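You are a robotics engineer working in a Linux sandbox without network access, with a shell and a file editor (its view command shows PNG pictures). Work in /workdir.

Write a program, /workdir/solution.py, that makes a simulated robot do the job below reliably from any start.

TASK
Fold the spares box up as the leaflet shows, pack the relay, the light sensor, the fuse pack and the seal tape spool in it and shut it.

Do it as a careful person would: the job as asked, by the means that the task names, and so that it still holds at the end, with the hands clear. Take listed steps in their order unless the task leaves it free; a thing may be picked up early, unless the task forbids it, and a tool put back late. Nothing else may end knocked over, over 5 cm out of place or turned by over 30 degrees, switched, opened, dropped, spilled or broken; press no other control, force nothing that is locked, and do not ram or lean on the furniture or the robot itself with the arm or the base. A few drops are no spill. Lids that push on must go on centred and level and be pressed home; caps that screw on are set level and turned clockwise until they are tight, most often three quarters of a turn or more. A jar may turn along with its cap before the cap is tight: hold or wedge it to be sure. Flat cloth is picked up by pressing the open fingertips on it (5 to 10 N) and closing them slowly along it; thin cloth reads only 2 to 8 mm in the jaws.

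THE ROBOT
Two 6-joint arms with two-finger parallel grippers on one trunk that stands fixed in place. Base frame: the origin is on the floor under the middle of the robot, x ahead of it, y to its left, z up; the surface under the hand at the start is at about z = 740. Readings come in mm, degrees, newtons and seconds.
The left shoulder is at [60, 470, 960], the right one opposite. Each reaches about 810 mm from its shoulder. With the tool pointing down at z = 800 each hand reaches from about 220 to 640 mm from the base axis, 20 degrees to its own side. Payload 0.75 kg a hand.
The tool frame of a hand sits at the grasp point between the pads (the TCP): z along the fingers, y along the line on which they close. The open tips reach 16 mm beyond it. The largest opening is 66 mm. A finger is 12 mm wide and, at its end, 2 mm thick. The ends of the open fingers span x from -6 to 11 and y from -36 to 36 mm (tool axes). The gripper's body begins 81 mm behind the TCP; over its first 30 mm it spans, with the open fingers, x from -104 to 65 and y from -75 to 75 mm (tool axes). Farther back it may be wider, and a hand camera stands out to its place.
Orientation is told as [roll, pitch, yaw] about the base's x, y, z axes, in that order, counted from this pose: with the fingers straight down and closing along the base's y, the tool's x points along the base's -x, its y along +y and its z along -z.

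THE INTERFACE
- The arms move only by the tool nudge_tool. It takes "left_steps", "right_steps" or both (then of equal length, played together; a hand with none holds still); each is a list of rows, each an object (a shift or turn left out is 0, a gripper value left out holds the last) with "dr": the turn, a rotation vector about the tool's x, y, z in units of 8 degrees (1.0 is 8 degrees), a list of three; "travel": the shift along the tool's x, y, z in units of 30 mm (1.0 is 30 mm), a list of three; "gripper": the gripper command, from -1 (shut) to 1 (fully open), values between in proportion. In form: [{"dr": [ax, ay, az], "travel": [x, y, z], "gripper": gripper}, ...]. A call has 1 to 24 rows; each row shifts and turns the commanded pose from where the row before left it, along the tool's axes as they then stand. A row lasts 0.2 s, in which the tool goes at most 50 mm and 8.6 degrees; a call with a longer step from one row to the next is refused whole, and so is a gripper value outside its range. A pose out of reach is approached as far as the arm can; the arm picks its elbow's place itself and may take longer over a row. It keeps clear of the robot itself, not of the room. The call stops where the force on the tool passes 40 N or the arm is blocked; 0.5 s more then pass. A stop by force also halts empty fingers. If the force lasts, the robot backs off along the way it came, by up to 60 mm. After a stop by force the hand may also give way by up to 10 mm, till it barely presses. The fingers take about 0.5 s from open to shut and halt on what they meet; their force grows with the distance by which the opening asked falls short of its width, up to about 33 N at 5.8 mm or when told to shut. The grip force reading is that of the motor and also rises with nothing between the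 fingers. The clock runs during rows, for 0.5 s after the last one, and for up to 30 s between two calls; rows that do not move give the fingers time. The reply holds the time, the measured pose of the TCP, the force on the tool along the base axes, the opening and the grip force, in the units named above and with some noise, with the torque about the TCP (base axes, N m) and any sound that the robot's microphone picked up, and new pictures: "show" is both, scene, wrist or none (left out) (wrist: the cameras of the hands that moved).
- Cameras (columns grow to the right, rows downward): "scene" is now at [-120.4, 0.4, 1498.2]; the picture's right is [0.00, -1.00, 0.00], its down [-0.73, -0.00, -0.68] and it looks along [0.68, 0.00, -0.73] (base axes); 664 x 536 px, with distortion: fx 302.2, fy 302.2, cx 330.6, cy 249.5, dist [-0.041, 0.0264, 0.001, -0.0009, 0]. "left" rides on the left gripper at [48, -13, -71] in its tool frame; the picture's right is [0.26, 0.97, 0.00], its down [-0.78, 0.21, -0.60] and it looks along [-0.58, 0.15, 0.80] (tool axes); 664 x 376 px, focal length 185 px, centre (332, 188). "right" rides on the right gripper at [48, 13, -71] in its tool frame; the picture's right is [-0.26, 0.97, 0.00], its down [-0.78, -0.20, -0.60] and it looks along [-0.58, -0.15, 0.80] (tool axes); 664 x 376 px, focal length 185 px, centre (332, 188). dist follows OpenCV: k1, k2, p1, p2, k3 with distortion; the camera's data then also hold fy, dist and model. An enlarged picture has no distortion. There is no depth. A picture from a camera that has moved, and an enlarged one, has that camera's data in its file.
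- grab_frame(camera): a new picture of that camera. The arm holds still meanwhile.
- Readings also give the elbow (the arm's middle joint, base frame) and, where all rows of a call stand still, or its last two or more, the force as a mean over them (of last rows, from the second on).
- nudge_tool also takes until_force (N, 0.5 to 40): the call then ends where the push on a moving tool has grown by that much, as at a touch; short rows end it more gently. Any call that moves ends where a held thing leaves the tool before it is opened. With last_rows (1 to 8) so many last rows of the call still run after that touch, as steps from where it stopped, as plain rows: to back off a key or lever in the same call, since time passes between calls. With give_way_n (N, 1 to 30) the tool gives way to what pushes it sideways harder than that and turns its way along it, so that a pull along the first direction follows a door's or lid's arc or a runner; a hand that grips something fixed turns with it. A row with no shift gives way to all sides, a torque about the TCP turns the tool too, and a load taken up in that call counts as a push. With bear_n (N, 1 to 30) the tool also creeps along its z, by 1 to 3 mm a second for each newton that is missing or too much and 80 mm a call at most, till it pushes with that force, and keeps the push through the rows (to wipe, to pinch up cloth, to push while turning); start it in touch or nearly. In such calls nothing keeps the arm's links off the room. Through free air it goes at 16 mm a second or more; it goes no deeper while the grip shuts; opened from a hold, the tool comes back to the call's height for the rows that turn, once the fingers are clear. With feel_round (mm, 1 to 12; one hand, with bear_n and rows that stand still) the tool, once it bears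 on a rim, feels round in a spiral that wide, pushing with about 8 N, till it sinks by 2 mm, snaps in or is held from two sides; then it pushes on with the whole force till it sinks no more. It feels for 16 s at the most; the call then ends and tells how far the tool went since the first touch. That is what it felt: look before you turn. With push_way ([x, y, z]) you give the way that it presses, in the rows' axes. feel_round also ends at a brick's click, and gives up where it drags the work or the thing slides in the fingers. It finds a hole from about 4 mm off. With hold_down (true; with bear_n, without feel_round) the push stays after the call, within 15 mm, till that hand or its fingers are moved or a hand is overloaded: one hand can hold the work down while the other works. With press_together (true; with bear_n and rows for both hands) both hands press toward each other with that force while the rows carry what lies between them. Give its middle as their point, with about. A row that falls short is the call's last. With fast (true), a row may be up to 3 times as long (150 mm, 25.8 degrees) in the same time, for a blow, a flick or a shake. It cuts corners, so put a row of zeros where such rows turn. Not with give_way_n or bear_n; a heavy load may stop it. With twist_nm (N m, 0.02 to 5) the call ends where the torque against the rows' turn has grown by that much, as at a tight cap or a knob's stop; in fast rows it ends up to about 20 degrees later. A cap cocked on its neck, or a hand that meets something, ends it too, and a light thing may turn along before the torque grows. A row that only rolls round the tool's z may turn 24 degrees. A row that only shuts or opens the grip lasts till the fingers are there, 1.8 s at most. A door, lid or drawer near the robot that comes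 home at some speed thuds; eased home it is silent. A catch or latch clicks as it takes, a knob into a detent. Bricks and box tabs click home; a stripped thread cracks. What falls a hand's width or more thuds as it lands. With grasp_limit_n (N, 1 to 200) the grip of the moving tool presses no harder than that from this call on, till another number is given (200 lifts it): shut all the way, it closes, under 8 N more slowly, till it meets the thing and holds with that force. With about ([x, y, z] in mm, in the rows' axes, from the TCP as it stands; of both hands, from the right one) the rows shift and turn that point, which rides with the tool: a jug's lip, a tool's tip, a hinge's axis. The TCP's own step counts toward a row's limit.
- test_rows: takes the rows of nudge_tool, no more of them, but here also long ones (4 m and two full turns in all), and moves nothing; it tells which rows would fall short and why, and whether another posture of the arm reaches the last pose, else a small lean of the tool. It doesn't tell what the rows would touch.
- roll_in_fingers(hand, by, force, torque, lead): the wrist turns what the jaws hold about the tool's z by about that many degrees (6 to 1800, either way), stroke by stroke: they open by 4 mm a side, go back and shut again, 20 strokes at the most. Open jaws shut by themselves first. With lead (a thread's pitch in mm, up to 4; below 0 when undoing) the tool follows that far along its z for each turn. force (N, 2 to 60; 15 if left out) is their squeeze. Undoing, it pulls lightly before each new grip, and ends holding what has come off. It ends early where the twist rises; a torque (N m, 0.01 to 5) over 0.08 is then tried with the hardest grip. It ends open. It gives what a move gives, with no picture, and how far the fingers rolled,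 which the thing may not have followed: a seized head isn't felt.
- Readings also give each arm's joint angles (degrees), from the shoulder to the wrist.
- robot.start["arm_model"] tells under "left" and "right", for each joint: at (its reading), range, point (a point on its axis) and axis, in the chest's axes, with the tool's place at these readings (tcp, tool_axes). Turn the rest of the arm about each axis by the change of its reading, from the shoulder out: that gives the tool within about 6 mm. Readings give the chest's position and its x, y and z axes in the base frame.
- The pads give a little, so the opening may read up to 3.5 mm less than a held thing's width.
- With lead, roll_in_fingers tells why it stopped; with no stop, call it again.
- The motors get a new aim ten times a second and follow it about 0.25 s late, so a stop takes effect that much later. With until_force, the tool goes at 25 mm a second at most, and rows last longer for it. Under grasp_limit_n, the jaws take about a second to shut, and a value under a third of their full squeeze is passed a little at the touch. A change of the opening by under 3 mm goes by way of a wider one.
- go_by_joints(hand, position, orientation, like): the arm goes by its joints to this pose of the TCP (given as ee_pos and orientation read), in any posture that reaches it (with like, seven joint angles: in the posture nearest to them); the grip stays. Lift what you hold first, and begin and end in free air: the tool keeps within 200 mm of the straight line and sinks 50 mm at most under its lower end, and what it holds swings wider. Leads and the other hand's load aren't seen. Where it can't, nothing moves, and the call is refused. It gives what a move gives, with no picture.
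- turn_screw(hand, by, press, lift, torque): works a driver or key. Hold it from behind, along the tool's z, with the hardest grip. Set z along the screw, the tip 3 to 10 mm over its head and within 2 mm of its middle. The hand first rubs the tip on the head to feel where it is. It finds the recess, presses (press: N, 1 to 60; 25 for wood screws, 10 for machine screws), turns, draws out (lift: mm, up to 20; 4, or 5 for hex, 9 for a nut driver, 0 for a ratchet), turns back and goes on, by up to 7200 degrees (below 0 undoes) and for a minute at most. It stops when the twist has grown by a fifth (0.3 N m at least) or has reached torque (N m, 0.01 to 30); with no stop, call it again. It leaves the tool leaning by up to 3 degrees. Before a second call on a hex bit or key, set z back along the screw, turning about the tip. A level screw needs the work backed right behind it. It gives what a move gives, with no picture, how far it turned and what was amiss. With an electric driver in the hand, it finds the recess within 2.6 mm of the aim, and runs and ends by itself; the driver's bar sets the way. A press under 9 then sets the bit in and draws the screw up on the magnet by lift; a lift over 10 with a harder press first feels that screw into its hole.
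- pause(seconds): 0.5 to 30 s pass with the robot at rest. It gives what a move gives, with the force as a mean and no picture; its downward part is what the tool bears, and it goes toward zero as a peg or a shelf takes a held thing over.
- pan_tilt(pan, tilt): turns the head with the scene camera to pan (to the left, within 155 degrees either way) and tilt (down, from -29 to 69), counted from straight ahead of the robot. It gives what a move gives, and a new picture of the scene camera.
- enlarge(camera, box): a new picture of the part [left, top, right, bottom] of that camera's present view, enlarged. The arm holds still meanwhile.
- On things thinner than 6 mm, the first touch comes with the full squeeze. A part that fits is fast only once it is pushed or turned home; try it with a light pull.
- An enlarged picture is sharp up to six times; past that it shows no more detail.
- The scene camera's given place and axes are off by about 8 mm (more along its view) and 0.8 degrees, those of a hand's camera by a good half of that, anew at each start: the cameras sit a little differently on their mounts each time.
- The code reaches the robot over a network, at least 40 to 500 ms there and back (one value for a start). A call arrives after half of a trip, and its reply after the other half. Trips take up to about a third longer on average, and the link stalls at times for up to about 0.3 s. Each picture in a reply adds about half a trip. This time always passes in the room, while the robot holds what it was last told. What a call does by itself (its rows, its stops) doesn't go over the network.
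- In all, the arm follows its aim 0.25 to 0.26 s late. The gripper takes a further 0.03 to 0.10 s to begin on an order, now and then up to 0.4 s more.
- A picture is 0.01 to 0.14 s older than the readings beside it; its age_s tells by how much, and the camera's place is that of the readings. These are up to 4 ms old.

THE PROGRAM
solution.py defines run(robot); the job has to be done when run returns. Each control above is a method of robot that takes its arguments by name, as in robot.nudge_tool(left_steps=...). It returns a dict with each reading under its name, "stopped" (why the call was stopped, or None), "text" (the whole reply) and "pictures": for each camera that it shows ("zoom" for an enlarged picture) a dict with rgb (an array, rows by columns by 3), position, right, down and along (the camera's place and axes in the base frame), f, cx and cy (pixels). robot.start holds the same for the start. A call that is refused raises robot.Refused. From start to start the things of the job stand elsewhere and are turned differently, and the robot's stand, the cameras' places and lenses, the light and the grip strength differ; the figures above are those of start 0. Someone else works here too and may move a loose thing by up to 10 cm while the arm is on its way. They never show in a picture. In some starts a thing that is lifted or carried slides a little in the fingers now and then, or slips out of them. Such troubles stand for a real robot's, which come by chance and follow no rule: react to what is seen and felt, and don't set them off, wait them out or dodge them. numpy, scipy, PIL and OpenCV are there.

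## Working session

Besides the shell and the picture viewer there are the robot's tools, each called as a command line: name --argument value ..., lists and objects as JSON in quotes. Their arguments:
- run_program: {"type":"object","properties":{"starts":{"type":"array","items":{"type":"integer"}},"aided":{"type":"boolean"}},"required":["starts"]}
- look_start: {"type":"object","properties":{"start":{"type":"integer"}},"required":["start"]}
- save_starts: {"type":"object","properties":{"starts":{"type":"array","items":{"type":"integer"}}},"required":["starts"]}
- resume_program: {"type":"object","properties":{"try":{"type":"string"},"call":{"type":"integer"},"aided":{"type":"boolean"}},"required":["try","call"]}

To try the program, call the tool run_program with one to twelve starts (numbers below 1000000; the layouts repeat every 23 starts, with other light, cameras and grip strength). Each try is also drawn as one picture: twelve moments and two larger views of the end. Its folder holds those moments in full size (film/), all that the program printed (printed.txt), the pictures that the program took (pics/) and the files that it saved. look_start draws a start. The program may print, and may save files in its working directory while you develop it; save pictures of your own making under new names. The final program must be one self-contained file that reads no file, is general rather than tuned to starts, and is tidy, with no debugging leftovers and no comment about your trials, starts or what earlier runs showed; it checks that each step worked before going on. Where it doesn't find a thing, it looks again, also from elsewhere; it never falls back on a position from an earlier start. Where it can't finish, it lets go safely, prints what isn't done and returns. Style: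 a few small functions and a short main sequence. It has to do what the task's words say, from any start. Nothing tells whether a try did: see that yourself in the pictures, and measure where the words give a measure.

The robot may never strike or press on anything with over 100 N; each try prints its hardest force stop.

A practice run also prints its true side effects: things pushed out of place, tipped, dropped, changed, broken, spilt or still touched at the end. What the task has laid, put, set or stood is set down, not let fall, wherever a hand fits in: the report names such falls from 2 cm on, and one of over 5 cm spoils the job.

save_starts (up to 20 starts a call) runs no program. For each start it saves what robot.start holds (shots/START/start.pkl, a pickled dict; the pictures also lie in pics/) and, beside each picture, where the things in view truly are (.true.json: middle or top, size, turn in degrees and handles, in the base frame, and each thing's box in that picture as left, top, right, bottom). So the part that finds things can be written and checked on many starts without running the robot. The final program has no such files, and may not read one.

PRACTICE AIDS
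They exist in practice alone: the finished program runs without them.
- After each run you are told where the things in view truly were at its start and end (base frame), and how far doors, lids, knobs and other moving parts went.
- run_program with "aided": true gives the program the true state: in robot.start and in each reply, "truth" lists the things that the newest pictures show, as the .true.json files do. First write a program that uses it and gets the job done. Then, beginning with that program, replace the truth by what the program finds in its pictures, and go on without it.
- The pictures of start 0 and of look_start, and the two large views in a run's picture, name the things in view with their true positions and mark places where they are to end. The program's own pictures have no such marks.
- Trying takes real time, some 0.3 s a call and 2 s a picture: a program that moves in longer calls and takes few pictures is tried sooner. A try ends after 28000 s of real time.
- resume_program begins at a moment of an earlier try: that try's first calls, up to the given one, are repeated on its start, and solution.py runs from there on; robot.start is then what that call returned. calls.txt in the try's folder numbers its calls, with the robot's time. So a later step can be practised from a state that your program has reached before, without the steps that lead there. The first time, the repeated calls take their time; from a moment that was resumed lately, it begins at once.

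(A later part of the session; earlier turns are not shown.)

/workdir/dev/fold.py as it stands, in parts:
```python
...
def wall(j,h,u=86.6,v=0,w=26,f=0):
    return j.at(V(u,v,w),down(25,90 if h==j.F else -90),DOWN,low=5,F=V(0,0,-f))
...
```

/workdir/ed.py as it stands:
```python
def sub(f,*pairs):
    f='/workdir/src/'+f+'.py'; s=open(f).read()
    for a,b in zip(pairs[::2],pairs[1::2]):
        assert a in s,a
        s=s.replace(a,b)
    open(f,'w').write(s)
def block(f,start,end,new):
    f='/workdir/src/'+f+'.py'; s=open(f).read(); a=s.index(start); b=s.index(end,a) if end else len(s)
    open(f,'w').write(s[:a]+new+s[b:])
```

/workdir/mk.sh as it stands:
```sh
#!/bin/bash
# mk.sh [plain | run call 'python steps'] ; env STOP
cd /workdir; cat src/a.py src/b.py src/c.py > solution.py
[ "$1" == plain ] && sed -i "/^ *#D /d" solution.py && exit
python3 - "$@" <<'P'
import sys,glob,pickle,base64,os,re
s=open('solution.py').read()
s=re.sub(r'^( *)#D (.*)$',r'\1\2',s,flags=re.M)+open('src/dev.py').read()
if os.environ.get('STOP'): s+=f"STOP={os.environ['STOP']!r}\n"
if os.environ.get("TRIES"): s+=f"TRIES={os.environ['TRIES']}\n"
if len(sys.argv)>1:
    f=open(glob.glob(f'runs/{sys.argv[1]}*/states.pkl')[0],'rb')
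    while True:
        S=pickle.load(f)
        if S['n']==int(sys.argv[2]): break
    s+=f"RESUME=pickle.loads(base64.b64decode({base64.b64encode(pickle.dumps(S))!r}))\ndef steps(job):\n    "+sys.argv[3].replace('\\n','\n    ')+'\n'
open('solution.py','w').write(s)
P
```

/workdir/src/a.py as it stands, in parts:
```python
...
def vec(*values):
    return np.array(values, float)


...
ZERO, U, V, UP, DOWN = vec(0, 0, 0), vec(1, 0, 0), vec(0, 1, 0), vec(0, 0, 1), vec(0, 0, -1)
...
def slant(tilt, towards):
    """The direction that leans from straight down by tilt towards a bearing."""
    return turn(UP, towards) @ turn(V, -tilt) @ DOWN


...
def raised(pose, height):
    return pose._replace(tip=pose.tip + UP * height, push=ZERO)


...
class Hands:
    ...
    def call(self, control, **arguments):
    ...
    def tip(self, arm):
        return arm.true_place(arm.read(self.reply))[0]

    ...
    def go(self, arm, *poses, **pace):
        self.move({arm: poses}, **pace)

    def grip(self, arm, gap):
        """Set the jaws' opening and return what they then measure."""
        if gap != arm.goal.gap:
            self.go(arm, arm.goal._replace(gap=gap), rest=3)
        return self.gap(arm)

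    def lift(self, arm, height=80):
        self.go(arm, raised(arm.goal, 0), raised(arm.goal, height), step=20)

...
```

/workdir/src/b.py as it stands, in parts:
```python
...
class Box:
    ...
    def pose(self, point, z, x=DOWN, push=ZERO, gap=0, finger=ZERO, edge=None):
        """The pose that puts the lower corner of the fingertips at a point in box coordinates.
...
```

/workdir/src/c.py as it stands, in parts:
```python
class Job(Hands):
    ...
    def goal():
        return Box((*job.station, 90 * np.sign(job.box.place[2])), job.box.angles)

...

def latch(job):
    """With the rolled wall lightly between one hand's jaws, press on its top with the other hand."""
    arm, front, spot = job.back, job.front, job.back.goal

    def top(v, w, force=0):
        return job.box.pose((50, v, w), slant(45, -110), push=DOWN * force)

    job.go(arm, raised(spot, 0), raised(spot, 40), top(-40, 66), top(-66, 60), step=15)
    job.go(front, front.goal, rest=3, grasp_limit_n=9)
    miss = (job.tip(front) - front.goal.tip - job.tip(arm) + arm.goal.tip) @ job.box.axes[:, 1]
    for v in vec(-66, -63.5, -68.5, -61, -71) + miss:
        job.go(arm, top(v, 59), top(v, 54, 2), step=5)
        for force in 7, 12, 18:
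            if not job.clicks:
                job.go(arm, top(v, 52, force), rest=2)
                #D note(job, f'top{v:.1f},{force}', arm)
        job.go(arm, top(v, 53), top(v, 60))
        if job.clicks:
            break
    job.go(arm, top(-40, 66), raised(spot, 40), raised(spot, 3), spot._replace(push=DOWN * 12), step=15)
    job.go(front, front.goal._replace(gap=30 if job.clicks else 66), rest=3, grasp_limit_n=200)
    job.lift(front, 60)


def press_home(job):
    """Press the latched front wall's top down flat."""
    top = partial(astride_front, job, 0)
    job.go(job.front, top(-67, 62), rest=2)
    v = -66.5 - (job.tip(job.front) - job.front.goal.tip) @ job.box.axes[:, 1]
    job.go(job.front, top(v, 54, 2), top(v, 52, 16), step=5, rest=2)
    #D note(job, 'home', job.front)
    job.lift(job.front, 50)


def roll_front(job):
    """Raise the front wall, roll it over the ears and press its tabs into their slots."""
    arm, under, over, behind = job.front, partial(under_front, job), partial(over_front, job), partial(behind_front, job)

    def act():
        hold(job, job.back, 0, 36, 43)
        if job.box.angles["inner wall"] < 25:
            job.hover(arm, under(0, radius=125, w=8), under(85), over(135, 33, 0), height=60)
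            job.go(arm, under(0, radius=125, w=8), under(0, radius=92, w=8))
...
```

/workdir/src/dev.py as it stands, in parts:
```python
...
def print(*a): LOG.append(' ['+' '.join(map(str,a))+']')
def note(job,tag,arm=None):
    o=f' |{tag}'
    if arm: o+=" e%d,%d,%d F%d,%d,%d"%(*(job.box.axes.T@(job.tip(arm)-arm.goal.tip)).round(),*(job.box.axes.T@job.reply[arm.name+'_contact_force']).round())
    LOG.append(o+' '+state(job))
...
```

```bash
cd /workdir; cat src/b.py; cat src/dev.py; cat ed.py
```

```text
# ---------------------------------------------------------------- the box and the spares

def strip(v0, v1, half0, half1=None):
    """Corners of a panel that lies across the blank, its hinge first."""
    half1 = half1 or half0
    return [(-half0, v0), (half0, v0), (half1, v1), (-half1, v1)]


def blank_panels():
    """Each panel's parent and its corners on the flat blank, its hinge first."""
    panels = {"floor": (None, strip(-71.6, 71.6, 86.6)),
              "front wall": ("floor", strip(-71.6, -119.6, 85.5)),
              "wall top": ("front wall", strip(-119.6, -126.4, 83.7)),
              "inner wall": ("wall top", strip(-126.4, -173.7, 83.7, 81)),
              "back wall": ("floor", strip(71.6, 119.6, 85.5)),
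              "lid": ("back wall", strip(119.6, 252.7, 82)),
              "flap": ("lid", strip(252.7, 291.7, 76.8, 65.7))}
    for end, sign in ("near", 1), ("far", -1):
        side = end + " side"
        for name, parent, corners in (
                ("side", "floor", [(86.6, -68.2), (86.6, 68.2), (134.6, 68.2), (134.6, -68.2)]),
                ("front ear", side, [(132.5, -68.2), (90.5, -68.2), (90.5, -128.5), (122, -128.5), (132.5, -109.7)]),
                ("back ear", side, [(132.5, 68.2), (90.5, 68.2), (90.5, 123), (122, 123), (132.5, 103.4)]),
                ("wing", "lid", [(82, 245), (82, 126.4), (95, 132), (109, 148), (122, 171), (122, 229.7)])):
            panels[f"{end} {name}"] = parent, [(u * sign, v) for u, v in corners]
    return {name: (parent, np.array([(u, v, 1.5) for u, v in corners]))
            for name, (parent, corners) in panels.items()}


def edges_of(corners):
    """Start, end and outward normal of each edge of a flat panel."""
    for a, b in zip(corners, np.roll(corners, -1, 0)):
        normal = np.cross(b - a, UP) / norm(b - a)
        yield a, b, normal * np.sign(normal @ (a - corners.mean(0)))


def on_blank(point):
    return any(cv2.pointPolygonTest(np.float32(corners[:, :2]), tuple(point[:2]), False) > 0
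               for _, corners in PANELS.values())


PANELS = blank_panels()
HINGES = {name: np.cross(UP, next(edges_of(corners))[2]) for name, (_, corners) in PANELS.items()}
CUTS = {name: np.array([edge for edge in edges_of(corners) if not on_blank((edge[0] + edge[1]) / 2 + edge[2])])
        .reshape(-1, 3, 3) for name, (_, corners) in PANELS.items()}


class Box:
    """Where the box lies (x, y and the bearing of its v axis) and how far each fold is turned."""

    def __init__(self, place, angles=None):
        self.place = np.array(place, float)
        self.angles = dict(angles or dict.fromkeys(PANELS, 0.))
        self.origin = vec(*self.place[:2], TABLE)
        v = turn(UP, self.place[2]) @ U
        self.axes = np.stack([np.cross(v, UP) * -np.sign(v[1]), v, UP], 1)

    def point(self, u, v, w=0):
        return self.origin + self.axes @ vec(u, v, w)

    def panels(self):
        """For each panel the matrix and shift that take it from the flat blank into the room."""
        placed = {None: (self.axes, self.origin)}
        for name, (parent, corners) in PANELS.items():
            matrix, shift = placed[parent]
            folded = matrix @ turn(HINGES[name], self.angles[name])
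            placed[name] = folded, shift + (matrix - folded) @ corners[0]
        del placed[None]
        return placed

    def pose(self, point, z, x=DOWN, push=ZERO, gap=0, finger=ZERO, edge=None):
        """The pose that puts the lower corner of the fingertips at a point in box coordinates.

        With finger, it is the inner face of the finger on that side; edge picks another spot
        along the fingertip's width.
        """
        axes = tool_axes(self.axes @ z, self.axes @ x)
        if edge is None:
            edge = 5 if abs(axes[2, 0]) < .1 else 11 if axes[2, 0] < 0 else -1
        offset = vec(edge, np.sign(axes[:, 1] @ self.axes @ finger) * gap / 2, 0)
        return Pose(self.point(*point) - axes @ offset, axes, self.axes @ push, gap)

    def distance(self, other):
        """How far the blank's ends lie from those of another box."""
        return max(norm(self.point(0, v) - other.point(0, v)) for v in (-100, 200))


def block(length, width, height):
    return np.array([(x * length / 2, y * width / 2, z * height) for x in (-1, 1) for y in (-1, 1) for z in (0, 1)])


def disc(diameter, height):
    return np.array([turn(UP, a) @ vec(diameter / 2, 0, height) for a in range(0, 360, 15)])


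# Hue range and shape of the coloured part, width in the jaws and place (u, v) in the box.
Spare = namedtuple("Spare", "name hues shape width slot")
SPARES = (Spare("relay", (10, 28), block(33, 27, 21), 27, (0, -28)),
          Spare("light sensor", (205, 235), block(45, 30, 18), 30, (-45, -22)),
          Spare("fuse pack", (115, 160), block(50, 32, 19), 32, (45, -22)),
          Spare("seal tape spool", (-12, 9), disc(50, 17), 50, (0, 30)))


# ---------------------------------------------------------------- seeing

def best_fit(score, start, spread):
    """The values near start at which score is highest."""
    for scale in 1, .15:
        simplex = start + np.vstack([0 * spread, np.diag(spread * scale)])
        start = minimize(lambda x: -score(x), start, method="Nelder-Mead",
                         options={"initial_simplex": simplex, "xatol": .1, "fatol": np.inf}).x
    return start


class View:
    """A picture, its camera's place and what its colours tell."""

    def __init__(self, picture, camera=None):
        self.position, self.axes = camera or (
            picture["position"], np.stack([picture[k] for k in ("right", "down", "along")], 1))
        self.focal, self.centre = picture["f"], vec(picture["cx"], picture["cy"])
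        rgb = picture["rgb"].astype(np.float32)
        pale = rgb.min(2)
        rgb /= np.median(rgb[pale >= np.percentile(pale, 90)], 0)
        hue, self.saturation, self.value = cv2.split(cv2.cvtColor(rgb, cv2.COLOR_RGB2HSV))
        self.hue = (hue + 60) % 360 - 60
        self.warmth = cv2.GaussianBlur(rgb[..., 0] - rgb[..., 2], (0, 0), .8)
        card = np.clip((self.saturation - .18) / .1, -1, 1)
        other = (card > 0) & ((self.hue < 27) | (self.hue > 55))
        lit = np.clip((self.value - np.where(card > 0, .2, .42)) / .1, 0, 1)
        self.card = np.float32(np.where(other, 0, card) * lit)
        around = cv2.morphologyEx(self.value, cv2.MORPH_CLOSE, np.ones((9, 9)))
        self.cuts = cv2.GaussianBlur((around - self.value) / (around + .2), (0, 0), 1.2) - .08

    def pixels(self, points):
        seen = (points - self.position) @ self.axes
        return seen[..., :2] / np.maximum(seen[..., 2:], 1) * self.focal + self.centre

    def spot(self, pixel, height=0):
        """The point at a height above the table that a pixel shows."""
        ray = self.axes @ vec(*(pixel - self.centre) / self.focal, 1)
        return self.position + ray * (TABLE + height - self.position[2]) / ray[2]

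    def fine(self, points):
        """Pixels in the sixteenths that OpenCV draws with."""
        return np.int32(np.round(self.pixels(points) * 16))

    def cover(self, solids):
        """The mask of the pixels that some convex solids cover."""
        mask = np.zeros(self.card.shape, np.uint8)
        for corners in solids:
            cv2.fillConvexPoly(mask, cv2.convexHull(self.fine(corners)), 1, shift=4)
        return mask

    def match(self, box):
        """How well a box's outline and its dark cut edges agree with the picture."""
        slabs, lines = [], np.zeros(self.card.shape, np.uint8)
        for name, (matrix, shift) in box.panels().items():
            corners = PANELS[name][1] @ matrix.T + shift
            slabs.append(np.vstack([corners + matrix[:, 2] * 1.5, corners - matrix[:, 2] * 1.5]))
            cuts = CUTS[name] @ matrix.T
            facing = cuts[:, 2] @ (self.position - corners[0]) > .2 * norm(self.position - corners[0])
            cv2.polylines(lines, list(self.fine(cuts[facing, :2] + shift)), False, 1, shift=4)
        return np.vdot(self.card, self.cover(slabs)) + 12 * np.vdot(self.cuts, lines)

    def fit_place(self, box, spread):
        place = best_fit(lambda x: self.match(Box(x, box.angles)), box.place, vec(1, 1, .35) * spread)
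        return Box(place, box.angles)

    def fit_folds(self, box, names):
        """The box with the named folds turned alike to where they match best."""
        def turned(angle):
            return Box(box.place, {**box.angles, **dict.fromkeys(names, angle)})
        rough = max(range(-45 if "ear" in names[0] else 0, 150, 3), key=lambda a: self.match(turned(a)))
        return max([box] + [turned(rough + d) for d in range(-2, 3)], key=self.match)

    def fit_box(self, box, folds=()):
        """The box as this picture shows it; folds are groups of panels that may have turned."""
        for names in folds:
            box = self.fit_folds(box, names)
        box = self.fit_place(box, 12)
        for names in folds:
            box = self.fit_folds(box, names)
        return self.fit_place(box, 2) if folds else box

    def agreement(self, box):
        """The share of the box's plainly seen outline area that is card in the picture."""
        mask = self.cover(PANELS[name][1] @ matrix.T + shift for name, (matrix, shift) in box.panels().items())
        return np.vdot(self.card > 0, mask * 1.) / max(np.vdot(np.abs(self.card) > 0, mask * 1.), mask.sum() / 3, 1)

    def find(self, spare, near=None):
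        """x, y and bearing of a spare on the table or in the box, or None."""
        colour = ((self.hue > spare.hues[0]) & (self.hue < spare.hues[1])
                  & (self.saturation > (.5 if spare.hues[1] < 30 else .25)) & (self.value > .2))
        colour = cv2.morphologyEx(np.uint8(colour), cv2.MORPH_CLOSE, np.ones((5, 5)))
        best, found = 0, None
        for contour in cv2.findContours(colour, cv2.RETR_EXTERNAL, cv2.CHAIN_APPROX_SIMPLE)[0]:
            hull = cv2.convexHull(contour)
            blob = cv2.fillConvexPoly(np.zeros_like(colour), hull, 1) if cv2.contourArea(hull) > 30 else None
            if blob is None:
                continue
            spot = self.spot(np.argwhere(blob).mean(0)[::-1], 12)
            if not (180 < spot[0] < 800 and abs(spot[1]) < 560) or (near is not None and norm(spot[:2] - near[:2]) > 130):
                continue
            size = blob.sum() / max(self.cover([spare.shape + vec(*spot[:2], TABLE)]).sum(), 1)
            ring = cv2.dilate(blob, np.ones((13, 13))) > blob
            merit = min(size, 1 / size) * (self.value[ring] > .35).mean()
            if merit > max(best, .3):
                best, found = merit, (blob, spot)
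        return found and self.fit_spare(spare, *found)

    def fit_spare(self, spare, blob, spot):
        evidence = cv2.GaussianBlur(np.float32(np.where(blob, 1, -np.clip(self.value * 3, .3, 1))), (0, 0), 1)

        def score(x):
            return np.vdot(evidence, self.cover([spare.shape @ turn(UP, x[2]).T + vec(*x[:2], TABLE)]))
        return max((best_fit(score, vec(*spot[:2], angle), vec(4, 4, 20)) for angle in (0, 45, 90, 135)), key=score)

    def table_edge(self):
        """The least x at which the table is seen right across the middle."""
        grid = np.array([[(x, y, TABLE) for y in range(-200, 201, 10)] for x in range(150, 400)], float)
        column, row = self.pixels(grid).transpose(2, 0, 1)
        bright = map_coordinates(self.value, [row, column], order=1, mode="nearest") > .45
        return 150 + np.argmax(bright.mean(1) > .9)

    def fit_blank(self, box):
        """The camera's place that fits the flat blank's edges in the picture, and its covariance.

        Returns None if too little of the outline is found.
        """
        points, normals = BLANK_RIM @ box.axes.T + box.origin, BLANK_NORMALS @ box.axes.T
        height, width = self.warmth.shape

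        def seen(x, points):
            axes, position = shifted(self.position, self.axes, x)[::-1]
            local = (points - position) @ axes
            return local[:, :2] / np.maximum(local[:, 2:], 1) * self.focal + self.centre

        def sample(image, pixels):
            return map_coordinates(image, [pixels[..., 1], pixels[..., 0]], order=1, mode="nearest")

        x = np.zeros(6)
        for reach in 30, 15, 8, 4, 3:
            start = seen(x, points)
            across = (seen(x, points + np.cross(normals, UP)) - start) @ vec((0, -1), (1, 0))
            across *= np.sign(((seen(x, points + normals) - start) * across).sum(1))[:, None]
            across /= norm(across, axis=1)[:, None] + 1e-9
            offsets = np.arange(-reach - 2, reach + 2.1, .5)
            profile = sample(self.warmth, start[:, None] + offsets[:, None] * across[:, None])
            drop = profile[:, :-4] - profile[:, 4:]
            peak = drop[:, 1:-1].argmax(1) + 1
            before, top, after = (drop[np.arange(len(drop)), peak + d] for d in (-1, 0, 1))
            fraction = np.clip((before - after) / np.minimum(before - 2 * top + after, -1e-6) / 2, -1, 1)
            edge = start + (offsets[peak + 2] + fraction / 2)[:, None] * across
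            good = ((top > .06) & (sample(self.value, edge + 7 * across) > .7 * sample(self.value, edge - 3 * across))
                    & (edge > 3).all(1) & (edge < (width - 4, height - 4)).all(1))
            if good.sum() < 70:
                return None
            fit = least_squares(lambda y: np.r_[((seen(y, points[good]) - edge[good]) * across[good]).sum(1), (y - x) * .02],
                                x, loss="cauchy", f_scale=reach / 6)
            x = fit.x
        if (np.abs(fit.fun[:-6]) < 1).mean() < .8:
            return None
        return shifted(self.position, self.axes, x), np.linalg.inv(fit.jac.T @ fit.jac)


def shifted(position, axes, x):
    """A camera shifted along and turned about its own axes; a unit of turn is 1 mm at 300 mm."""
    return position + axes @ x[:3], axes @ turn(np.degrees(x[3:] / 300))


def blank_rim():
    """Points on the upper edge of the flat blank's outline, and its outward normals there."""
    rim = [(a + (b - a) * s / norm(b - a) + UP * 1.5, normal)
           for name, cuts in CUTS.items() for a, b, normal in cuts
           if not on_blank((a + b) / 2 + 8 * normal) and not ("wing" in name and min(a[1], b[1]) < 170)
           for s in np.arange(3, norm(b - a) - 2.9, 4)]
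    return np.array([(p, n) for p, n in rim if not (p[1] < -170 and 28 < abs(p[0]) < 67)]).transpose(1, 0, 2)


BLANK_RIM, BLANK_NORMALS = blank_rim()


# ---- dev hooks
import pickle, builtins, base64, time, traceback
np.set_printoptions(precision=1, suppress=True, linewidth=200)
class Counting:
    def __init__(s, robot, n): s.r=robot; s.n=n; s.start=robot.start; s.Refused=robot.Refused; s.truth=robot.start.get('truth'); s.t=0
    def __getattr__(s, k):
        def f(**a):
            s.n+=1; r=getattr(s.r,k)(**a); s.truth=r.get('truth',s.truth); s.t=r.get('t',s.t)
            if k in('enlarge','grab_frame'): s.pic=next(iter(r['pictures'].values())); s.picn=s.n
            for l in r['text'].split('\n'):
                if l.startswith('heard'): print(f'  {s.n} {l}')
            return r
        return f
def truth(job):
    T={t['name'].replace('spares box ',''):t for t in job.robot.truth or []}; b=T.get('spares box')
    if not b: return None
    near='right' if job.box.place[2]<0 else 'left'; A={}
    for n,t in T.items():
        if 'now' in t:
            n=n.replace('lid wing','wing').replace('lid flap','flap').replace(near,'near').replace('left','far').replace('right','far'); A[n]=t['now']
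    return vec(*b['centre'][:2],wrap(b['yaw']+90)),A,b['tilt'],T
def short(n): return ''.join(w[0] for w in n.split()) if ' ' in n else n[:2]
def state(job):
    T=truth(job)
    if not T: return ''
    old=getattr(job,'old',{}); job.old={**old,**T[1]}
    return ' '.join(f'{short(n)}:{a:.0f}' for n,a in sorted(T[1].items()) if abs(a-old.get(n,0))>1.5)+(f' tilt{T[2]}' if T[2] else '')
_look=Job.look
def look(job,*folds):
    b0=job.box; d=_look(job,*folds); T=truth(job); b=job.box; o=''
    pickle.dump(dict(pic={k:v for k,v in job.robot.pic.items() if k!='rgb'},n=job.robot.picn,camera=job.camera,before=(b0.place,b0.angles),after=(b.place,b.angles),folds=folds,truth=T and T[:3],off=getattr(job,'off',0)),open('looks.pkl','ab'))
    if T and hasattr(job,'off'):
        e=b.place-T[0]-job.off
        if norm(e[:2])>2 or abs(e[2])>1: o+=f' ERR{e}'
        o+=''.join(f' {short(n)}?{b.angles[n]:.0f}/{T[1][n]:.0f}' for f in folds for n in([f] if isinstance(f,str) else f) if n in T[1] and abs(b.angles[n]-T[1][n])>4)
    if d>4: o+=f' moved{d:.0f}'
    if not T: o+=''.join(f' {short(f)}={b.angles[f]:.0f}' for f in folds if isinstance(f,str))
    LOG.append(o+(' '+state(job) if folds else '')); return d
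Job.look=look
LOG=[]
_print=print
def flush():
    o=' '.join(''.join(LOG).split()); LOG.clear()
    if o: _print(o)
def print(*a): LOG.append(' ['+' '.join(map(str,a))+']')
def note(job,tag,arm=None):
    o=f' |{tag}'
    if arm: o+=" e%d,%d,%d F%d,%d,%d"%(*(job.box.axes.T@(job.tip(arm)-arm.goal.tip)).round(),*(job.box.axes.T@job.reply[arm.name+'_contact_force']).round())
    LOG.append(o+' '+state(job))
_attempt=attempt
def attempt(job,what,act,done,**k):
    flush(); LOG.append(f'{job.robot.n} {what.replace("the ","")}:')
    if job.box: pickle.dump(dict(n=job.robot.n,what=what,job={k:v for k,v in job.__dict__.items() if k not in('robot','reply','wide','arms','box')},box=(job.box.place,job.box.angles),arms=[{k:tuple(v) if k in('goal','rest') else v for k,v in a.__dict__.items()} for a in job.arms]),open('states.pkl','ab'))
    _attempt(job,what,act,done,**({**k,'tries':TRIES} if TRIES else k))
    if what=='finding the blank':
        T=truth(job); job.off=job.box.place-T[0] if T else 0; LOG.append(f' {job.box.place} off{job.off} edge{job.table_edge}')
    if STOP and STOP in what: raise Unfinished('dev stop')
def restore(robot,S):
    job=Job.__new__(Job); job.station=(405,15); Hands.__init__(job,robot); robot.n=S['n']; job.__dict__.update(S['job']); job.box=Box(*S['box']); job.wide=View.__new__(View); job.wide.__dict__.update(S['job']['wide_']); job.wide.card=np.zeros((536,664))
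    for a,d in zip(job.arms,S['arms']): a.__dict__.update({k:Pose(*v) if k in('goal','rest') else v for k,v in d.items()})
    return job
_init=Job.__init__
def init(job,robot): _init(job,robot); job.wide_={k:getattr(job.wide,k) for k in('position','axes','focal','centre')}
Job.__init__=init
_fit_arms=fit_arms
def fit_arms(job,shots):
    k=[0]; f=View.fit_blank
    def g(v,b): r=f(v,b); k[0]+=r is not None; return r
    View.fit_blank=g
    try: _fit_arms(job,shots)
    finally: View.fit_blank=f; LOG.append(f' {k[0]}/{len(shots)}')
TRIES=0; STOP=None; RESUME=None
_run=run
def run(robot):
    robot=Counting(robot,0); t=time.time()
    try:
        if RESUME: 
            try: steps(restore(robot,RESUME))
            except (Unfinished,Trouble) as why: print('Not done',why)
        else: _run(robot)
    except Exception: flush(); _print(traceback.format_exc()[-900:])
    flush(); _print(robot.n,'calls',int(robot.t),'s')
def sub(f,*pairs):
    f='/workdir/src/'+f+'.py'; s=open(f).read()
    for a,b in zip(pairs[::2],pairs[1::2]):
        assert a in s,a
        s=s.replace(a,b)
    open(f,'w').write(s)
def block(f,start,end,new):
    f='/workdir/src/'+f+'.py'; s=open(f).read(); a=s.index(start); b=s.index(end,a) if end else len(s)
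    open(f,'w').write(s[:a]+new+s[b:])
```

```bash
cd /workdir; for r in 054 055 056 057; do echo == $r; cat runs/${r}*/printed.txt | cut -c1-1500; done; sed -n 330,348p src/c.py; nproc; free -g | head -2
```

```text
== 054
275 locking front wall: |0g50 e[-2 1 2]F[-1 -1 -3] fbe:97 ffe:89 fs:84 fw:62 iw:7 nfe:91 wt:8 |1g50 e[ 0 -2 -1]F[ 3 -6 7] ffe:98 fw:91 iw:35 nfe:107 wt:58 |2g33 e[-2 -2 1]F[0 1 5] ffe:90 fs:90 fw:88 iw:40 nfe:90 wt:94 |3g33 e[-1 1 -1]F[-1 2 3] iw:54 wt:98 |4g8 e[-1 -7 -3]F[ 4 -6 11] fw:90 iw:111 wt:69 |5g8 e[-1 -1 1]F[-1 2 7] |6g25 e[-1 -1 1]F[0 1 0] iw:100 |7g24 e[ 0 0 -3]F[0 1 7] iw:94 wt:74 |8g8 e[ 0 -2 -3]F[ 0 0 10] iw:110 wt:70 |9g24 e[ 0 -5 -3]F[ 4 -4 12] iw:108 |10g0 e[-3 -2 0]F[ 2 -2 1] fw:51 iw:63 wt:52 |12g0 e[-2 -3 -1]F[ 1 -2 12] fw:50 iw:67 wt:55 |12g0 e[-2 -3 -1]F[ 1 -2 21] ffe:92 nfe:92 |12g0 e[-2 -3 -1]F[ 0 -2 29] ffe:94 nfe:94 iw?52/63 iw:63 wt:52 [locking the front wall: not yet] [Not done locking the front wall]
312 calls 536 s
== 055
275 locking front wall: |over e-2,-2,1 F0,1,4 fbe:97 ffe:89 fs:90 fw:87 iw:46 nfe:90 wt:89 |pinch8 e4,0,0 F1,0,5 fw:90 iw:109 wt:71 |top6g10 e4,-3,-4 F1,1,7 |top12g10 e4,-3,-4 F0,-1,14 |top18g10 e4,-3,-4 F0,-1,21 |top24g10 e4,-4,-4 F0,0,27 [ 306 heard: thud] iw?50/64 moved224 fw:49 iw:64 wt:51 [locking the front wall: not yet] [locking the front wall: the box is not where it can be made out] iw?50/64 [locking the front wall: not yet] [Not done locking the front wall]
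319 calls 553 s
== 056
275 locking front wall: |over e-2,-2,2 F0,1,5 fbe:97 ffe:89 fs:89 fw:87 iw:49 nfe:90 wt:87 |pinch8 e5,0,-1 F2,-1,5 fw:90 iw:110 wt:70 [ 299 heard: click, click] |top-67.1g10 e-1,3,-10 F1,7,18 bw:-2 iw:97 wt:84 tilt6 [locking the front wall: stopped in row 3 (left hand): the held thing left the tool; the commanded pose is now the measured one] [ 304 heard: thud] [locking the front wall: stopped (left hand): the held thing left the tool; the commanded pose is now the measured one] ERR[ 2. 0.4 -0.1] moved204 [locking the front wall: the right arm does not reach] ERR[ 2. 0.8 -0. ] wt?89/79 iw?89/100 bw:-0 iw:100 nbe:3 ns:89 wt:79
312 packing relay: ERR[ 1.7 1. -0. ]
327 packing light sensor:
342 packing fuse pack: [packing the fuse pack: the right arm does not reach] [packing the fuse pack: not yet] [packing the fuse pack: the right arm does not reach] [packing the fuse pack: not yet] [Not done packing the fuse pack]
352 calls 602 s
== 057
275 locking front wall: |over e-3,-2,0 F-2,2,4 fbe:97 ffe:89 fs:89 fw:87 iw:49 nfe:91 wt:87 |pinch8 e4,0,-1 F2,0,2 fw:90 iw:110 wt:70 |top-66.4,7 e3,-4,-1 F1,-1,8 |top-66.4,12 e4,-4,-3 F0,0,14 |top-66.4,18 e4,-5,-4 F1,0,20 |top-63.9,7 e1,-1,0 F0,-2,11 |top-63.9,12 e5,-3,-1 F1,-3,16 |top-63.9,18 e7,-4,-2 F0,-6,22 |top-68.9,7 e3,-2,-3 F1,-1,7 |top-68.9,12 e3,-3,-3 F1,0,14 tilt1 |top-68.9,18 e3,-3,-4 F0,0,19 |top-61.4,7 e0,5,-10 F0,2,6 |top-61.4,12 e4,12,-27 F-1,-1,5 |top-61.4,18 e2,14,-30 F-2,-2,11 ns:88 |top-71.4,7 e2,-1,-3 F1,1,8 |top-71.4,12 e2,-2,-5 F0,-1,13 |top-71.4,18 e2,-2,-5 F0,-1,19 wt?90/75 iw?90/104 moved7 iw:104 [locking the front wall: not yet] |over e-2,-8,-7 F-1,0,0 |pinch8 e0,-1,-5 F-5,6,0 |top-69.1,7 e2,-3,-1 F0,-1,8 |top-69.1,12 e3,-4,-3 F1,-1,14 |top-69.1,18 e3,-4,-4 F0,0,20 |top-66.6,7 e1,-1,-1 F1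,-1,10 |top-66.6,12 e1,-2,-1 F0,-1,16 |top-66.6,18 e4,-3,-1 F0,-3,23 |top-71.6,7 e2,-2,-3 F1,3,9 |top-71.6,12 e2,-3,-4 F0,2,16 tilt1 |top-71.6,18 e2,-3,-4 F0,1,22 tilt1 |top-64.1,7 e-1,5,-10 F1,2,6 |top-64.1,12 e4,14,-33 F-1,-1,3 |top-64.1,18 e2,17,-36 F-3,-1,10 |top-74.1,7 e3,-2,-5 F2,1,8 |top-74.1,12 e2,-3,-5 F1,1,14 |top-74.1,18 e2,-3,-6 F0,0,21 wt?90/79 iw?90/100 moved7 [locking the front wall: not yet] [Not done locking the front wall]
379 calls 640 s


# ---------------------------------------------------------------- ears and front wall

def fold_ear(job, end, sign, way):
    """Turn in the ear of the near or far side at the front (way 1) or the back (way -1)."""
    arm, name = (job.front, end + " front ear") if way > 0 else (job.back, end + " back ear")
    mirror = vec(sign, way, 1)

    def pad(angle, force=0, radius=42, away=0):
        hand = turn(UP, -np.clip(angle, 0, 90))
        ear = turn(UP, -angle)
        point = vec(86.6, -68.2, 15) + ear @ vec(1.5 + 6 * abs((hand.T @ ear)[1, 0]) + away, -radius, 0)
        z = turn(V, np.interp(angle, (0, 90, 140), (8, 0, -20))) @ slant(27, 90)
        return job.box.pose(mirror * point, mirror * z, mirror * (hand @ -V), mirror * (ear @ -U * force), 50,
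                            mirror * (hand @ U), edge=5)

    def act():
        hold(job, job.other(arm), -32 * sign, *((35, 38) if way > 0 else (-15, 32)), force=20)
2
               total        used        free      shared  buff/cache   available
Mem:               3           0           3           0           0           3
```

```bash
cd /workdir; cp src/c.py dev/c_057.py; python3 - <<'E'
from ed import *
block('c','def latch(job):','def roll_front(job):','''def latch(job):
    """Hold the rolled wall shut till its creases have set, then let go of it."""
    job.call("pause", seconds=25)
    #D note(job, 'set', job.front)
    job.grip(job.front, 24)
    #D note(job, 'open', job.front)
    job.grip(job.front, 66)
    job.lift(job.front, 60)
    #D note(job, 'off', job.front)


def press_home(job):
    """Press the standing front wall's top down flat, which drives its tabs into their slots."""
    arm, top = job.front, partial(astride_front, job, 0)
    job.go(arm, top(-67, 62), rest=2)
    for v in vec(-66.5, -64.5, -68.5) - (job.tip(arm) - arm.goal.tip) @ job.box.axes[:, 1]:
        job.go(arm, top(v, 60), top(v, 54, 2), top(v, 52, 16), step=5, rest=2)
        #D note(job, 'home', arm)
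        job.go(arm, top(v, 54), top(v, 60))
        if job.clicks:
            break
    job.lift(arm, 50)


''')
sub('c','''        if job.clicks:
            press_home(job)
''','''        press_home(job)
''')
E
TRIES=1 ./mk.sh 053 275 'roll_front(job)'
```

```text
(no output)
```

resume_program --try "053_start19" --call 275 --aided true

```text
start 19: the simulator could not run this start; take another
```

```bash
cd /workdir; python3 -c "import solution; print('ok')"; ls runs | tail -4
```

```text
ok
055_start19
056_start19
057_start19
058_start19
```

resume_program --try "053_start19" --call 275 --aided true

```text
start 19: the program ran to its end; ended at 564 s after 38 calls; force stops 0; side effects: none; picture: runs/059_start19/film.png
truly, at the start (base frame, mm): spares box middle [421.0, 35.0, 741.0], turned 173.0 degrees; relay middle [395.0, 363.0, 750.0], turned -28.0 degrees; spares box inside top [421.0, 33.0, 743.0], turned 173.0 degrees; light sensor middle [548.0, 375.0, 749.0], turned -155.0 degrees; fuse pack middle [286.0, -350.0, 749.0], turned 38.0 degrees; seal tape spool middle [447.0, -420.0, 748.0], turned -107.0 degrees; spares box right front ear middle [323.0, 144.0, 741.0], turned to -0.0 degrees (shut 90.0, open 0.0); spares box wall top middle [436.0, 157.0, 741.0], turned to -0.0 degrees (shut 90.0, open 0.0); spares box inner wall middle [439.0, 184.0, 741.0], turned to 0.0 degrees (shut 90.0, open 0.0); spares box front wall middle [433.0, 130.0, 741.0], turned to -0.0 degrees (shut 90.0, open 0.0); spares box right side middle [311.0, 48.0, 741.0], turned to 0.0 degrees (shut 90.0, open 0.0); spares box left front ear middle [543.0, 118.0, 741.0], turned to -0.0 degrees (shut 90.0, open 0.0); spares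 box left side middle [531.0, 22.0, 741.0], turned to 0.0 degrees (shut 90.0, open 0.0); spares box right back ear middle [300.0, -47.0, 741.0], turned to 0.0 degrees (shut 90.0, open 0.0); spares box back wall middle [410.0, -60.0, 741.0], turned to -0.0 degrees (shut 90.0, open 0.0); spares box right lid wing middle [299.0, -141.0, 741.0], turned to 0.0 degrees (shut 90.0, open 0.0)
truly, at the end (base frame, mm): spares box middle [407.0, 17.0, 742.0], turned 180.0 degrees; relay middle [395.0, 363.0, 750.0], turned -28.0 degrees; spares box inside top [407.0, 16.0, 743.0], turned 180.0 degrees; light sensor middle [548.0, 375.0, 749.0], turned -155.0 degrees; fuse pack middle [286.0, -350.0, 749.0], turned 38.0 degrees; seal tape spool middle [447.0, -420.0, 748.0], turned -107.0 degrees; spares box wall top middle [407.0, 118.0, 783.0], turned to 50.6 degrees (shut 90.0, open 0.0); spares box inner wall middle [407.0, 94.0, 791.0], turned to 64.8 degrees (shut 90.0, open 0.0); spares box lid flap middle [406.0, -255.0, 741.0], turned to -0.0 degrees (shut 90.0, open 0.0); spares box right lid wing middle [306.0, -172.0, 742.0], turned to 0.1 degrees (shut 90.0, open 0.0); spares box lid middle [406.0, -169.0, 741.0], turned to 0.0 degrees (shut 90.0, open 0.0); spares box right front ear middle [350.0, 86.0, 765.0], turned to 89.6 degrees (shut 90.0, open 0.0); spares box front wall middle [407.0, 104.0, 760.0], turned to 51.5 degrees (shut 90.0, open 0.0); spares box right back ear middle [347.0, -47.0, 765.0], turned to 98.7 degrees (shut 90.0, open 0.0); spares box left front ear middle [464.0, 86.0, 766.0], turned to 89.1 degrees (shut 90.0, open 0.0); spares box back wall middle [407.0, -78.0, 742.0], turned to -0.0 degrees (shut 90.0, open 0.0)
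truly, parts that move: spares box right front ear turns from 90 (shut) to 0 (open) degrees: -0 at the start, -73.8 to 166.5 on the way, 89.6 at the end; spares box wall top turns from 90 (shut) to 0 (open) degrees: -0 at the start, -0 to 97.2 on the way, 50.6 at the end; spares box inner wall turns from 90 (shut) to 0 (open) degrees: 0 at the start, 0 to 109.4 on the way, 64.8 at the end; spares box front wall turns from 90 (shut) to 0 (open) degrees: -0 at the start, -0 to 91.3 on the way, 51.5 at the end; spares box right side turns from 90 (shut) to 0 (open) degrees: 0 at the start, 0 to 160.4 on the way, 90.6 at the end; spares box left front ear turns from 90 (shut) to 0 (open) degrees: -0 at the start, -54.2 to 163.7 on the way, 89.1 at the end; spares box left side turns from 90 (shut) to 0 (open) degrees: 0 at the start, 0 to 154.7 on the way, 89.9 at the end; spares box right back ear turns from 90 (shut) to 0 (open) degrees: 0 at the start, -77.2 to 168.7 on the way, 98.7 at the end
275 locking front wall: |over e-2,-2,0 F0,2,3 fbe:97 ffe:89 fs:90 fw:87 iw:48 nfe:90 wt:89 |pinch8 e5,0,-1 F2,0,4 fw:90 iw:109 wt:71 |set e4,0,-1 F1,1,1 |open e1,-2,-1 F0,0,0 |off e-1,0,0 F-1,0,-1 |home e-1,-2,1 F2,-3,26 |home e-1,-3,1 F2,-3,30 |home e-1,-2,1 F2,-1,30 ERR[-2.1 1.1 0. ] iw?53/65 fw:52 iw:65 wt:51 [locking the front wall: not yet] [Not done locking the front wall]
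313 calls 564 s
```

View /workdir/runs/059_start19/film.png

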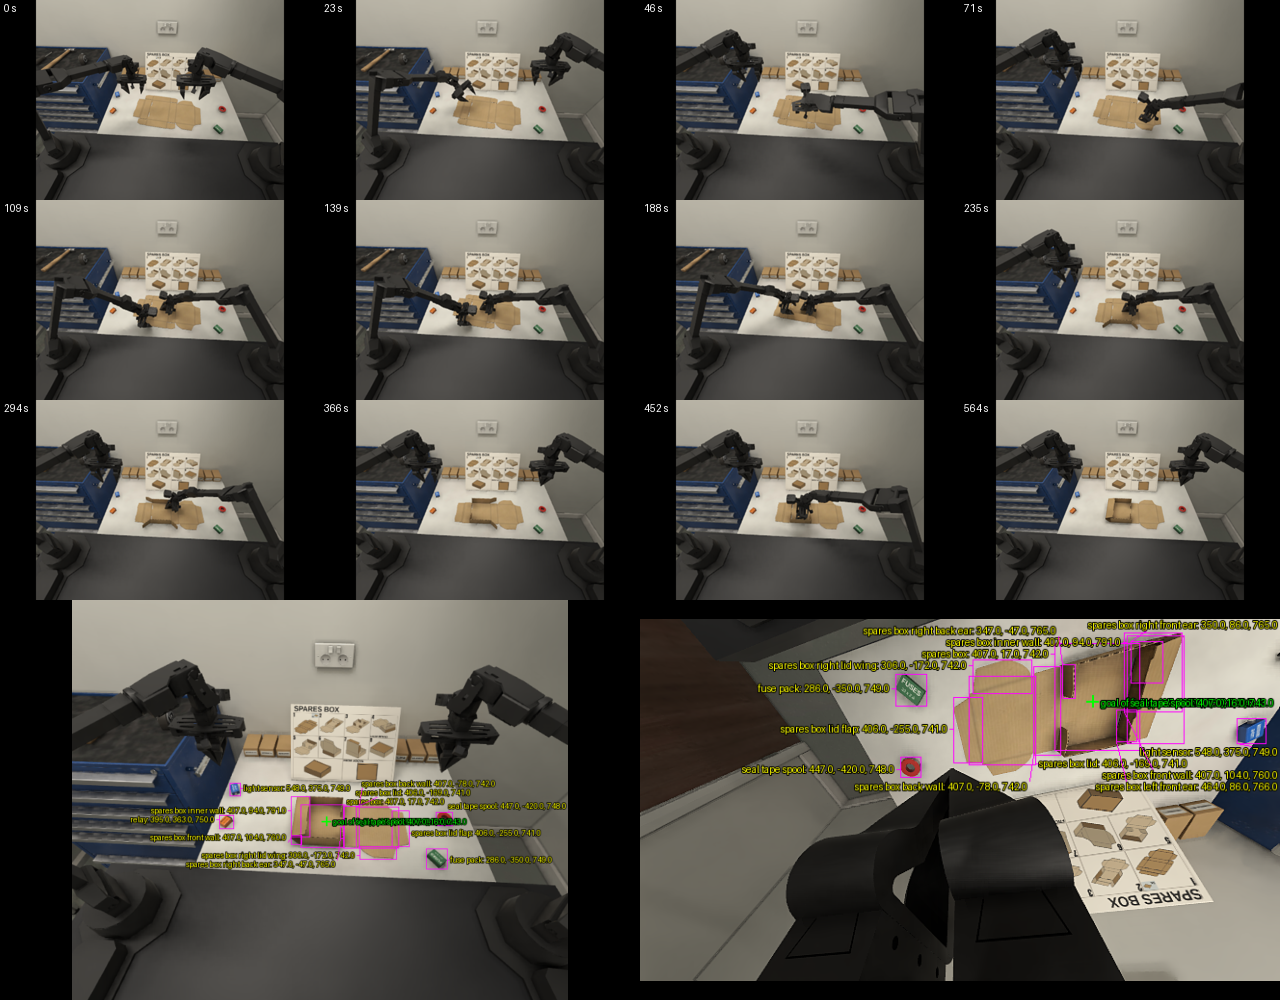

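```bash
cd /workdir; tail -32 runs/059_start19/calls.txt | cut -c1-170; ls runs/059_start19 runs/059_start19/film
```

```text
282 491.3 s nudge_tool
283 491.4 s enlarge
284 494.0 s go_by_joints
285 496.3 s nudge_tool
286 498.6 s nudge_tool
287 499.6 s nudge_tool
288 501.1 s nudge_tool
289 502.7 s nudge_tool
290 503.7 s nudge_tool
291 504.9 s nudge_tool
292 505.9 s nudge_tool
293 507.0 s nudge_tool
294 508.3 s nudge_tool
295 509.2 s nudge_tool
296 511.1 s nudge_tool
297 513.3 s nudge_tool
298 539.0 s pause
299 540.6 s nudge_tool
300 542.3 s nudge_tool
301 543.7 s nudge_tool
302 545.4 s nudge_tool
303 547.6 s nudge_tool
304 549.1 s nudge_tool
305 551.4 s nudge_tool
306 552.8 s nudge_tool
307 555.1 s nudge_tool
308 556.5 s nudge_tool
309 558.0 s nudge_tool
310 560.0 s nudge_tool
311 561.7 s go_by_joints
312 564.2 s go_by_joints
313 564.4 s enlarge
runs/059_start19:
calls.txt
film
film.png
looks.pkl
pics
printed.txt
solution.py
states.pkl

runs/059_start19/film:
00_0s.png
01_23s.png
02_46s.png
03_71s.png
04_109s.png
05_139s.png
06_188s.png
07_235s.png
08_294s.png
09_366s.png
10_452s.png
11_564s.png
```

```bash
cd /workdir; python3 - <<'E'
from ed import *
block('c','def latch(job):','def roll_front(job):','''def on_ridge(job, u, tilt, camera, w, force=0):
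    """The pose in which the fingertips' width lies across the top of the front wall."""
    return job.box.pose((u, -66, w), slant(tilt, 180), camera, DOWN * force, edge=5)


def latch(job):
    """With the rolled wall loosely between one hand's jaws, press on its top with the other hand."""
    arm, front, top = job.back, job.front, partial(on_ridge, job, 58, 40, V)
    job.go(arm, raised(arm.goal, 0), raised(arm.goal, 60), top(75), top(60), step=15)
    job.grip(front, 10)
    #D note(job, 'loose', front)
    for force in 10, 16, 24:
        job.go(arm, top(54, 2), top(52, force), step=5, rest=3)
        #D note(job, f'top{force}', arm)
    job.grip(front, 66)
    #D note(job, 'open', arm)
    job.lift(front, 60)


''')
sub('c','''        press_home(job)
''','')
E
cat mock.py | head -80; cat mk2.sh
```

```text
import sys,pickle,traceback,copy,types
src=''.join(open(f'src/{k}.py').read() for k in 'abc'); exec(src)
np.set_printoptions(precision=0,suppress=True,linewidth=200)
Arm.GIVE=Arm.GIVE*0; Arm.lag=lambda s,q:np.zeros(6)
EDGE={17:315,13:269,15:267,10:263,11:258,14:258}
def body(a,q,gap):
    P,_,p,R=a.chain(q); g=gap/2
    S=[(5,s*(g+1),0,0) for s in(1,-1)]+[(x,s*(g+10),-51,10) for s in(1,-1) for x in(-8,14)]+[(0,y,-112,16) for y in(-59,-30,0,30,59)]+[(-83,0,-116,22),(-50,0,-135,15),(48,-13*a.side,-90,12),(0,0,-150,32),(0,0,-190,30)]
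    S=np.array(S,float); C=p+S[:,:3]@R.T
    return np.r_[C,[P[3]+(P[2]-P[3])*t for t in(0,.2,.4)]],np.r_[S[:,3],35,30,30]
class Fake:
    class Refused(Exception): pass
    def __init__(s):
        s.A={'left':Arm('left',1),'right':Arm('right',-1)}; s.q={h:a.postures(a.rest)[0] for h,a in s.A.items()}; s.cmd={h:a.chain(s.q[h])[2:] for h,a in s.A.items()}
        s.gap={h:66 for h in s.A}; s.t=0; s.seen=set(); s.start=s.rd(); s.what=''; s.out=[]; s.n=0
    def rd(s):
        r=dict(t=s.t,stopped=None,text='click',pictures={'scene':None})
        for h,a in s.A.items():
            p,R=a.chain(s.q[h])[2:]; r.update({h+'_ee_pos':p-R@a.TIP,h+'_orientation':Rotation.from_matrix(R@a.UPRIGHT).as_euler('xyz',degrees=True),h+'_joint angles':np.insert(s.q[h]*a.signs,2,0),h+'_contact_force':np.zeros(3),h+'_finger_gap':max(s.gap[h],20)})
        return r
    def warn(s,k,t):
        if (s.what,k) not in s.seen: s.out.append(f'[{s.what}: {k} {t}]')
        s.seen.add((s.what,k))
    def check(s):
        Bd={h:body(a,s.q[h],s.gap[h]) for h,a in s.A.items()}
        for h in s.A:
            C,r=Bd[h]
            if (C[2:,2]-r[2:]).min()<744: s.warn(h+' table',int((C[2:,2]-r[2:]).min()))
            m=(C[:,2]-r<835)&(C[:,0]-r<200)
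            if m.any(): s.warn(h+' platform',C[m][0])
            m=(C[:,0]+r>615+(C[:,2]-760)*.25)&(abs(C[:,1])-r<220)
            if m.any(): s.warn(h+' far',C[m][0])
        d=np.linalg.norm(Bd['left'][0][:,None]-Bd['right'][0],axis=2)-Bd['left'][1][:,None]-Bd['right'][1]
        if d.min()<5: s.warn('hands',(int(d.min()),*map(int,np.unravel_index(d.argmin(),d.shape))))
    def nudge_tool(s,**k):
        rows={h:k[h+'_steps'] for h in s.A if h+'_steps' in k}; s.n+=1
        for i in range(len(next(iter(rows.values())))):
            for h in rows:
                a=s.A[h]; w=rows[h][i]; p,R=s.cmd[h]; tr=vec(*w.get('travel',(0,0,0)))*30; dr=vec(*w.get('dr',(0,0,0)))*8
                if norm(tr)>50 or norm(dr)>8.6: s.warn('row',(tr,dr))
                Q=R@turn(dr); s.cmd[h]=(p-R@a.TIP+R@tr+Q@a.TIP,Q); q=a.nearest(Pose(*s.cmd[h]),s.q[h])
                if q is None: s.warn('reach',s.cmd[h][0])
                else: s.q[h]=q
                if 'gripper' in w: s.gap[h]=33*(w['gripper']+1)
            s.t+=.2; s.check()
        s.t+=.8; return s.rd()
    def go_by_joints(s,hand,position,orientation,like):
        a=s.A[hand]; R=Rotation.from_euler('xyz',orientation,degrees=True).as_matrix()@a.UPRIGHT; s.cmd[hand]=(vec(*position)+R@a.TIP,R); q0=s.q[hand]; q=a.nearest(Pose(*s.cmd[hand]),np.delete(like,2)*a.signs); s.n+=1
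        for t in np.linspace(0,1,9): s.q[hand]=q0+(q-q0)*t; s.check()
        s.t+=4; return s.rd()
    def pause(s,seconds): s.t+=seconds; return s.rd()
class View:
    def __init__(s,*a): pass
    def find(s,spare,near=None): return vec(*LAY[spare.name])
Job.look=lambda s,*a:0; Job.overview=lambda s:View(); Job.wrist=lambda s,a:(View(),0,0); Job.press=lambda *a:0
def attempt(s,what,act,done,tries=0,placed=True):
    if placed and s.station: slide(s)
    s.robot.what=what; s.clicks=1
    try: act(); s.park()
    except Trouble as e:
        s.robot.out.append(f'[FAIL {what}: {e} {[src.split(chr(10))[t.lineno-1].strip()[:50] for t in traceback.extract_tb(e.__traceback__) if t.filename=="<string>"][:2]}]'); s.let_go(); s.park()
    for n in PANELS:
        if what.endswith(n) and 'rais' not in what: s.box.angles[n]=90
_cr=crease
def crease(job,f):
    if 'side' in f.panel: job.robot.out.append(f'{f.panel[0]}{"F" if f.arm is job.front else "K"}{f.lean}/{f.spot[:2]}:{room_for(job,f):.0f}@{job.box.place[:2]}')
    _cr(job,f)
def calibrate(job):
    x,y,a=LAY['spares box']; job.box=Box((x,y,wrap(a+90))); job.table_edge=EDGE.get(N,245); job.robot.what='cal'
    job.robot.out.append(str([len(list(survey(job,a))) for a in job.arms]))
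_cg=choose_grasp
def choose_grasp(*a):
    g=_cg(*a)
    if (g[1],g[3])!=(20,0): a[0].robot.out.append(f'{a[1].name[:4]}{g[1]},{g[3]}')
    return g
import builtins; out=print
for N in eval(sys.argv[1]):
    LAY=pickle.load(open('lay.pkl','rb'))[N]; f=Fake(); builtins.print=lambda *a:0
    run(f); out(N,f.n,int(f.t),' '.join(f.out))
#!/bin/bash
cd /workdir; python3 mock.py "range(10)" > /tmp/m1 & python3 mock.py "range(10,20)" > /tmp/m2; wait; cat /tmp/m1 /tmp/m2 | cut -c1-330
```

```bash
cd /workdir; python3 mock.py "[19,3]"; TRIES=1 ./mk.sh 053 275 'roll_front(job)'
```

```text
19 368 911 [8, 8] nF30/(0, 10):8@[421.  35.] fF42/(0, 10):8@[405.  15.] [locking the front wall: hands (-2, 17, 11)] rela10,0 fuse10,0
3 378 934 [8, 8] fK42/(0, -10):8@[408. -30.] nF42/(0, 10):8@[430. -15.] [locking the front wall: hands (-2, 11, 17)] ligh25,0 [packing the light sensor: left far [644. 224. 860.]] fuse10,0
```

```bash
cd /workdir; sed -i "s/if d.min()<5: s.warn('hands',(int(d.min()),\*map(int,np.unravel_index(d.argmin(),d.shape))))/if d.min()<5: s.warn('hands',(int(d.min()),*map(int,np.unravel_index(d.argmin(),d.shape)),[f.line[:40] if f.line else src.split(chr(10))[f.lineno-1].strip()[:40] for f in traceback.extract_stack() if f.filename=='<string>'][-5:-2]))/" mock.py; python3 mock.py "[19]"
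```

```text
19 368 911 [8, 8] nF30/(0, 10):8@[421.  35.] fF42/(0, 10):8@[405.  15.] [locking the front wall: hands (-2, 17, 11, ['roll_front(job)', 'attempt(job, "locking the front wall", a', 'self.travel(arm, arm.rest._replace(gap=a'])] rela10,0 fuse10,0
```

```bash
cd /workdir; python3 - <<'E'
from ed import *
sub('c','''    job.go(arm, raised(arm.goal, 0), raised(arm.goal, 60), top(75), top(60), step=15)
''','''    clear = raised(arm.goal, 70)
    job.go(arm, raised(arm.goal, 0), clear, top(75), top(60), step=15)
''','''    job.lift(front, 60)


''','''    job.lift(front, 60)
    job.go(arm, top(54), top(80), clear, step=20)


''','''        latch(job)
        job.lift(job.back)
''','''        latch(job)
''')
E
python3 mock.py "[19,3]"; TRIES=1 ./mk.sh 053 275 'roll_front(job)'
```

```text
19 368 913 [8, 8] nF30/(0, 10):8@[421.  35.] fF42/(0, 10):8@[405.  15.] rela10,0 fuse10,0
3 378 935 [8, 8] fK42/(0, -10):8@[408. -30.] nF42/(0, 10):8@[430. -15.] ligh25,0 [packing the light sensor: left far [644. 224. 860.]] fuse10,0
```

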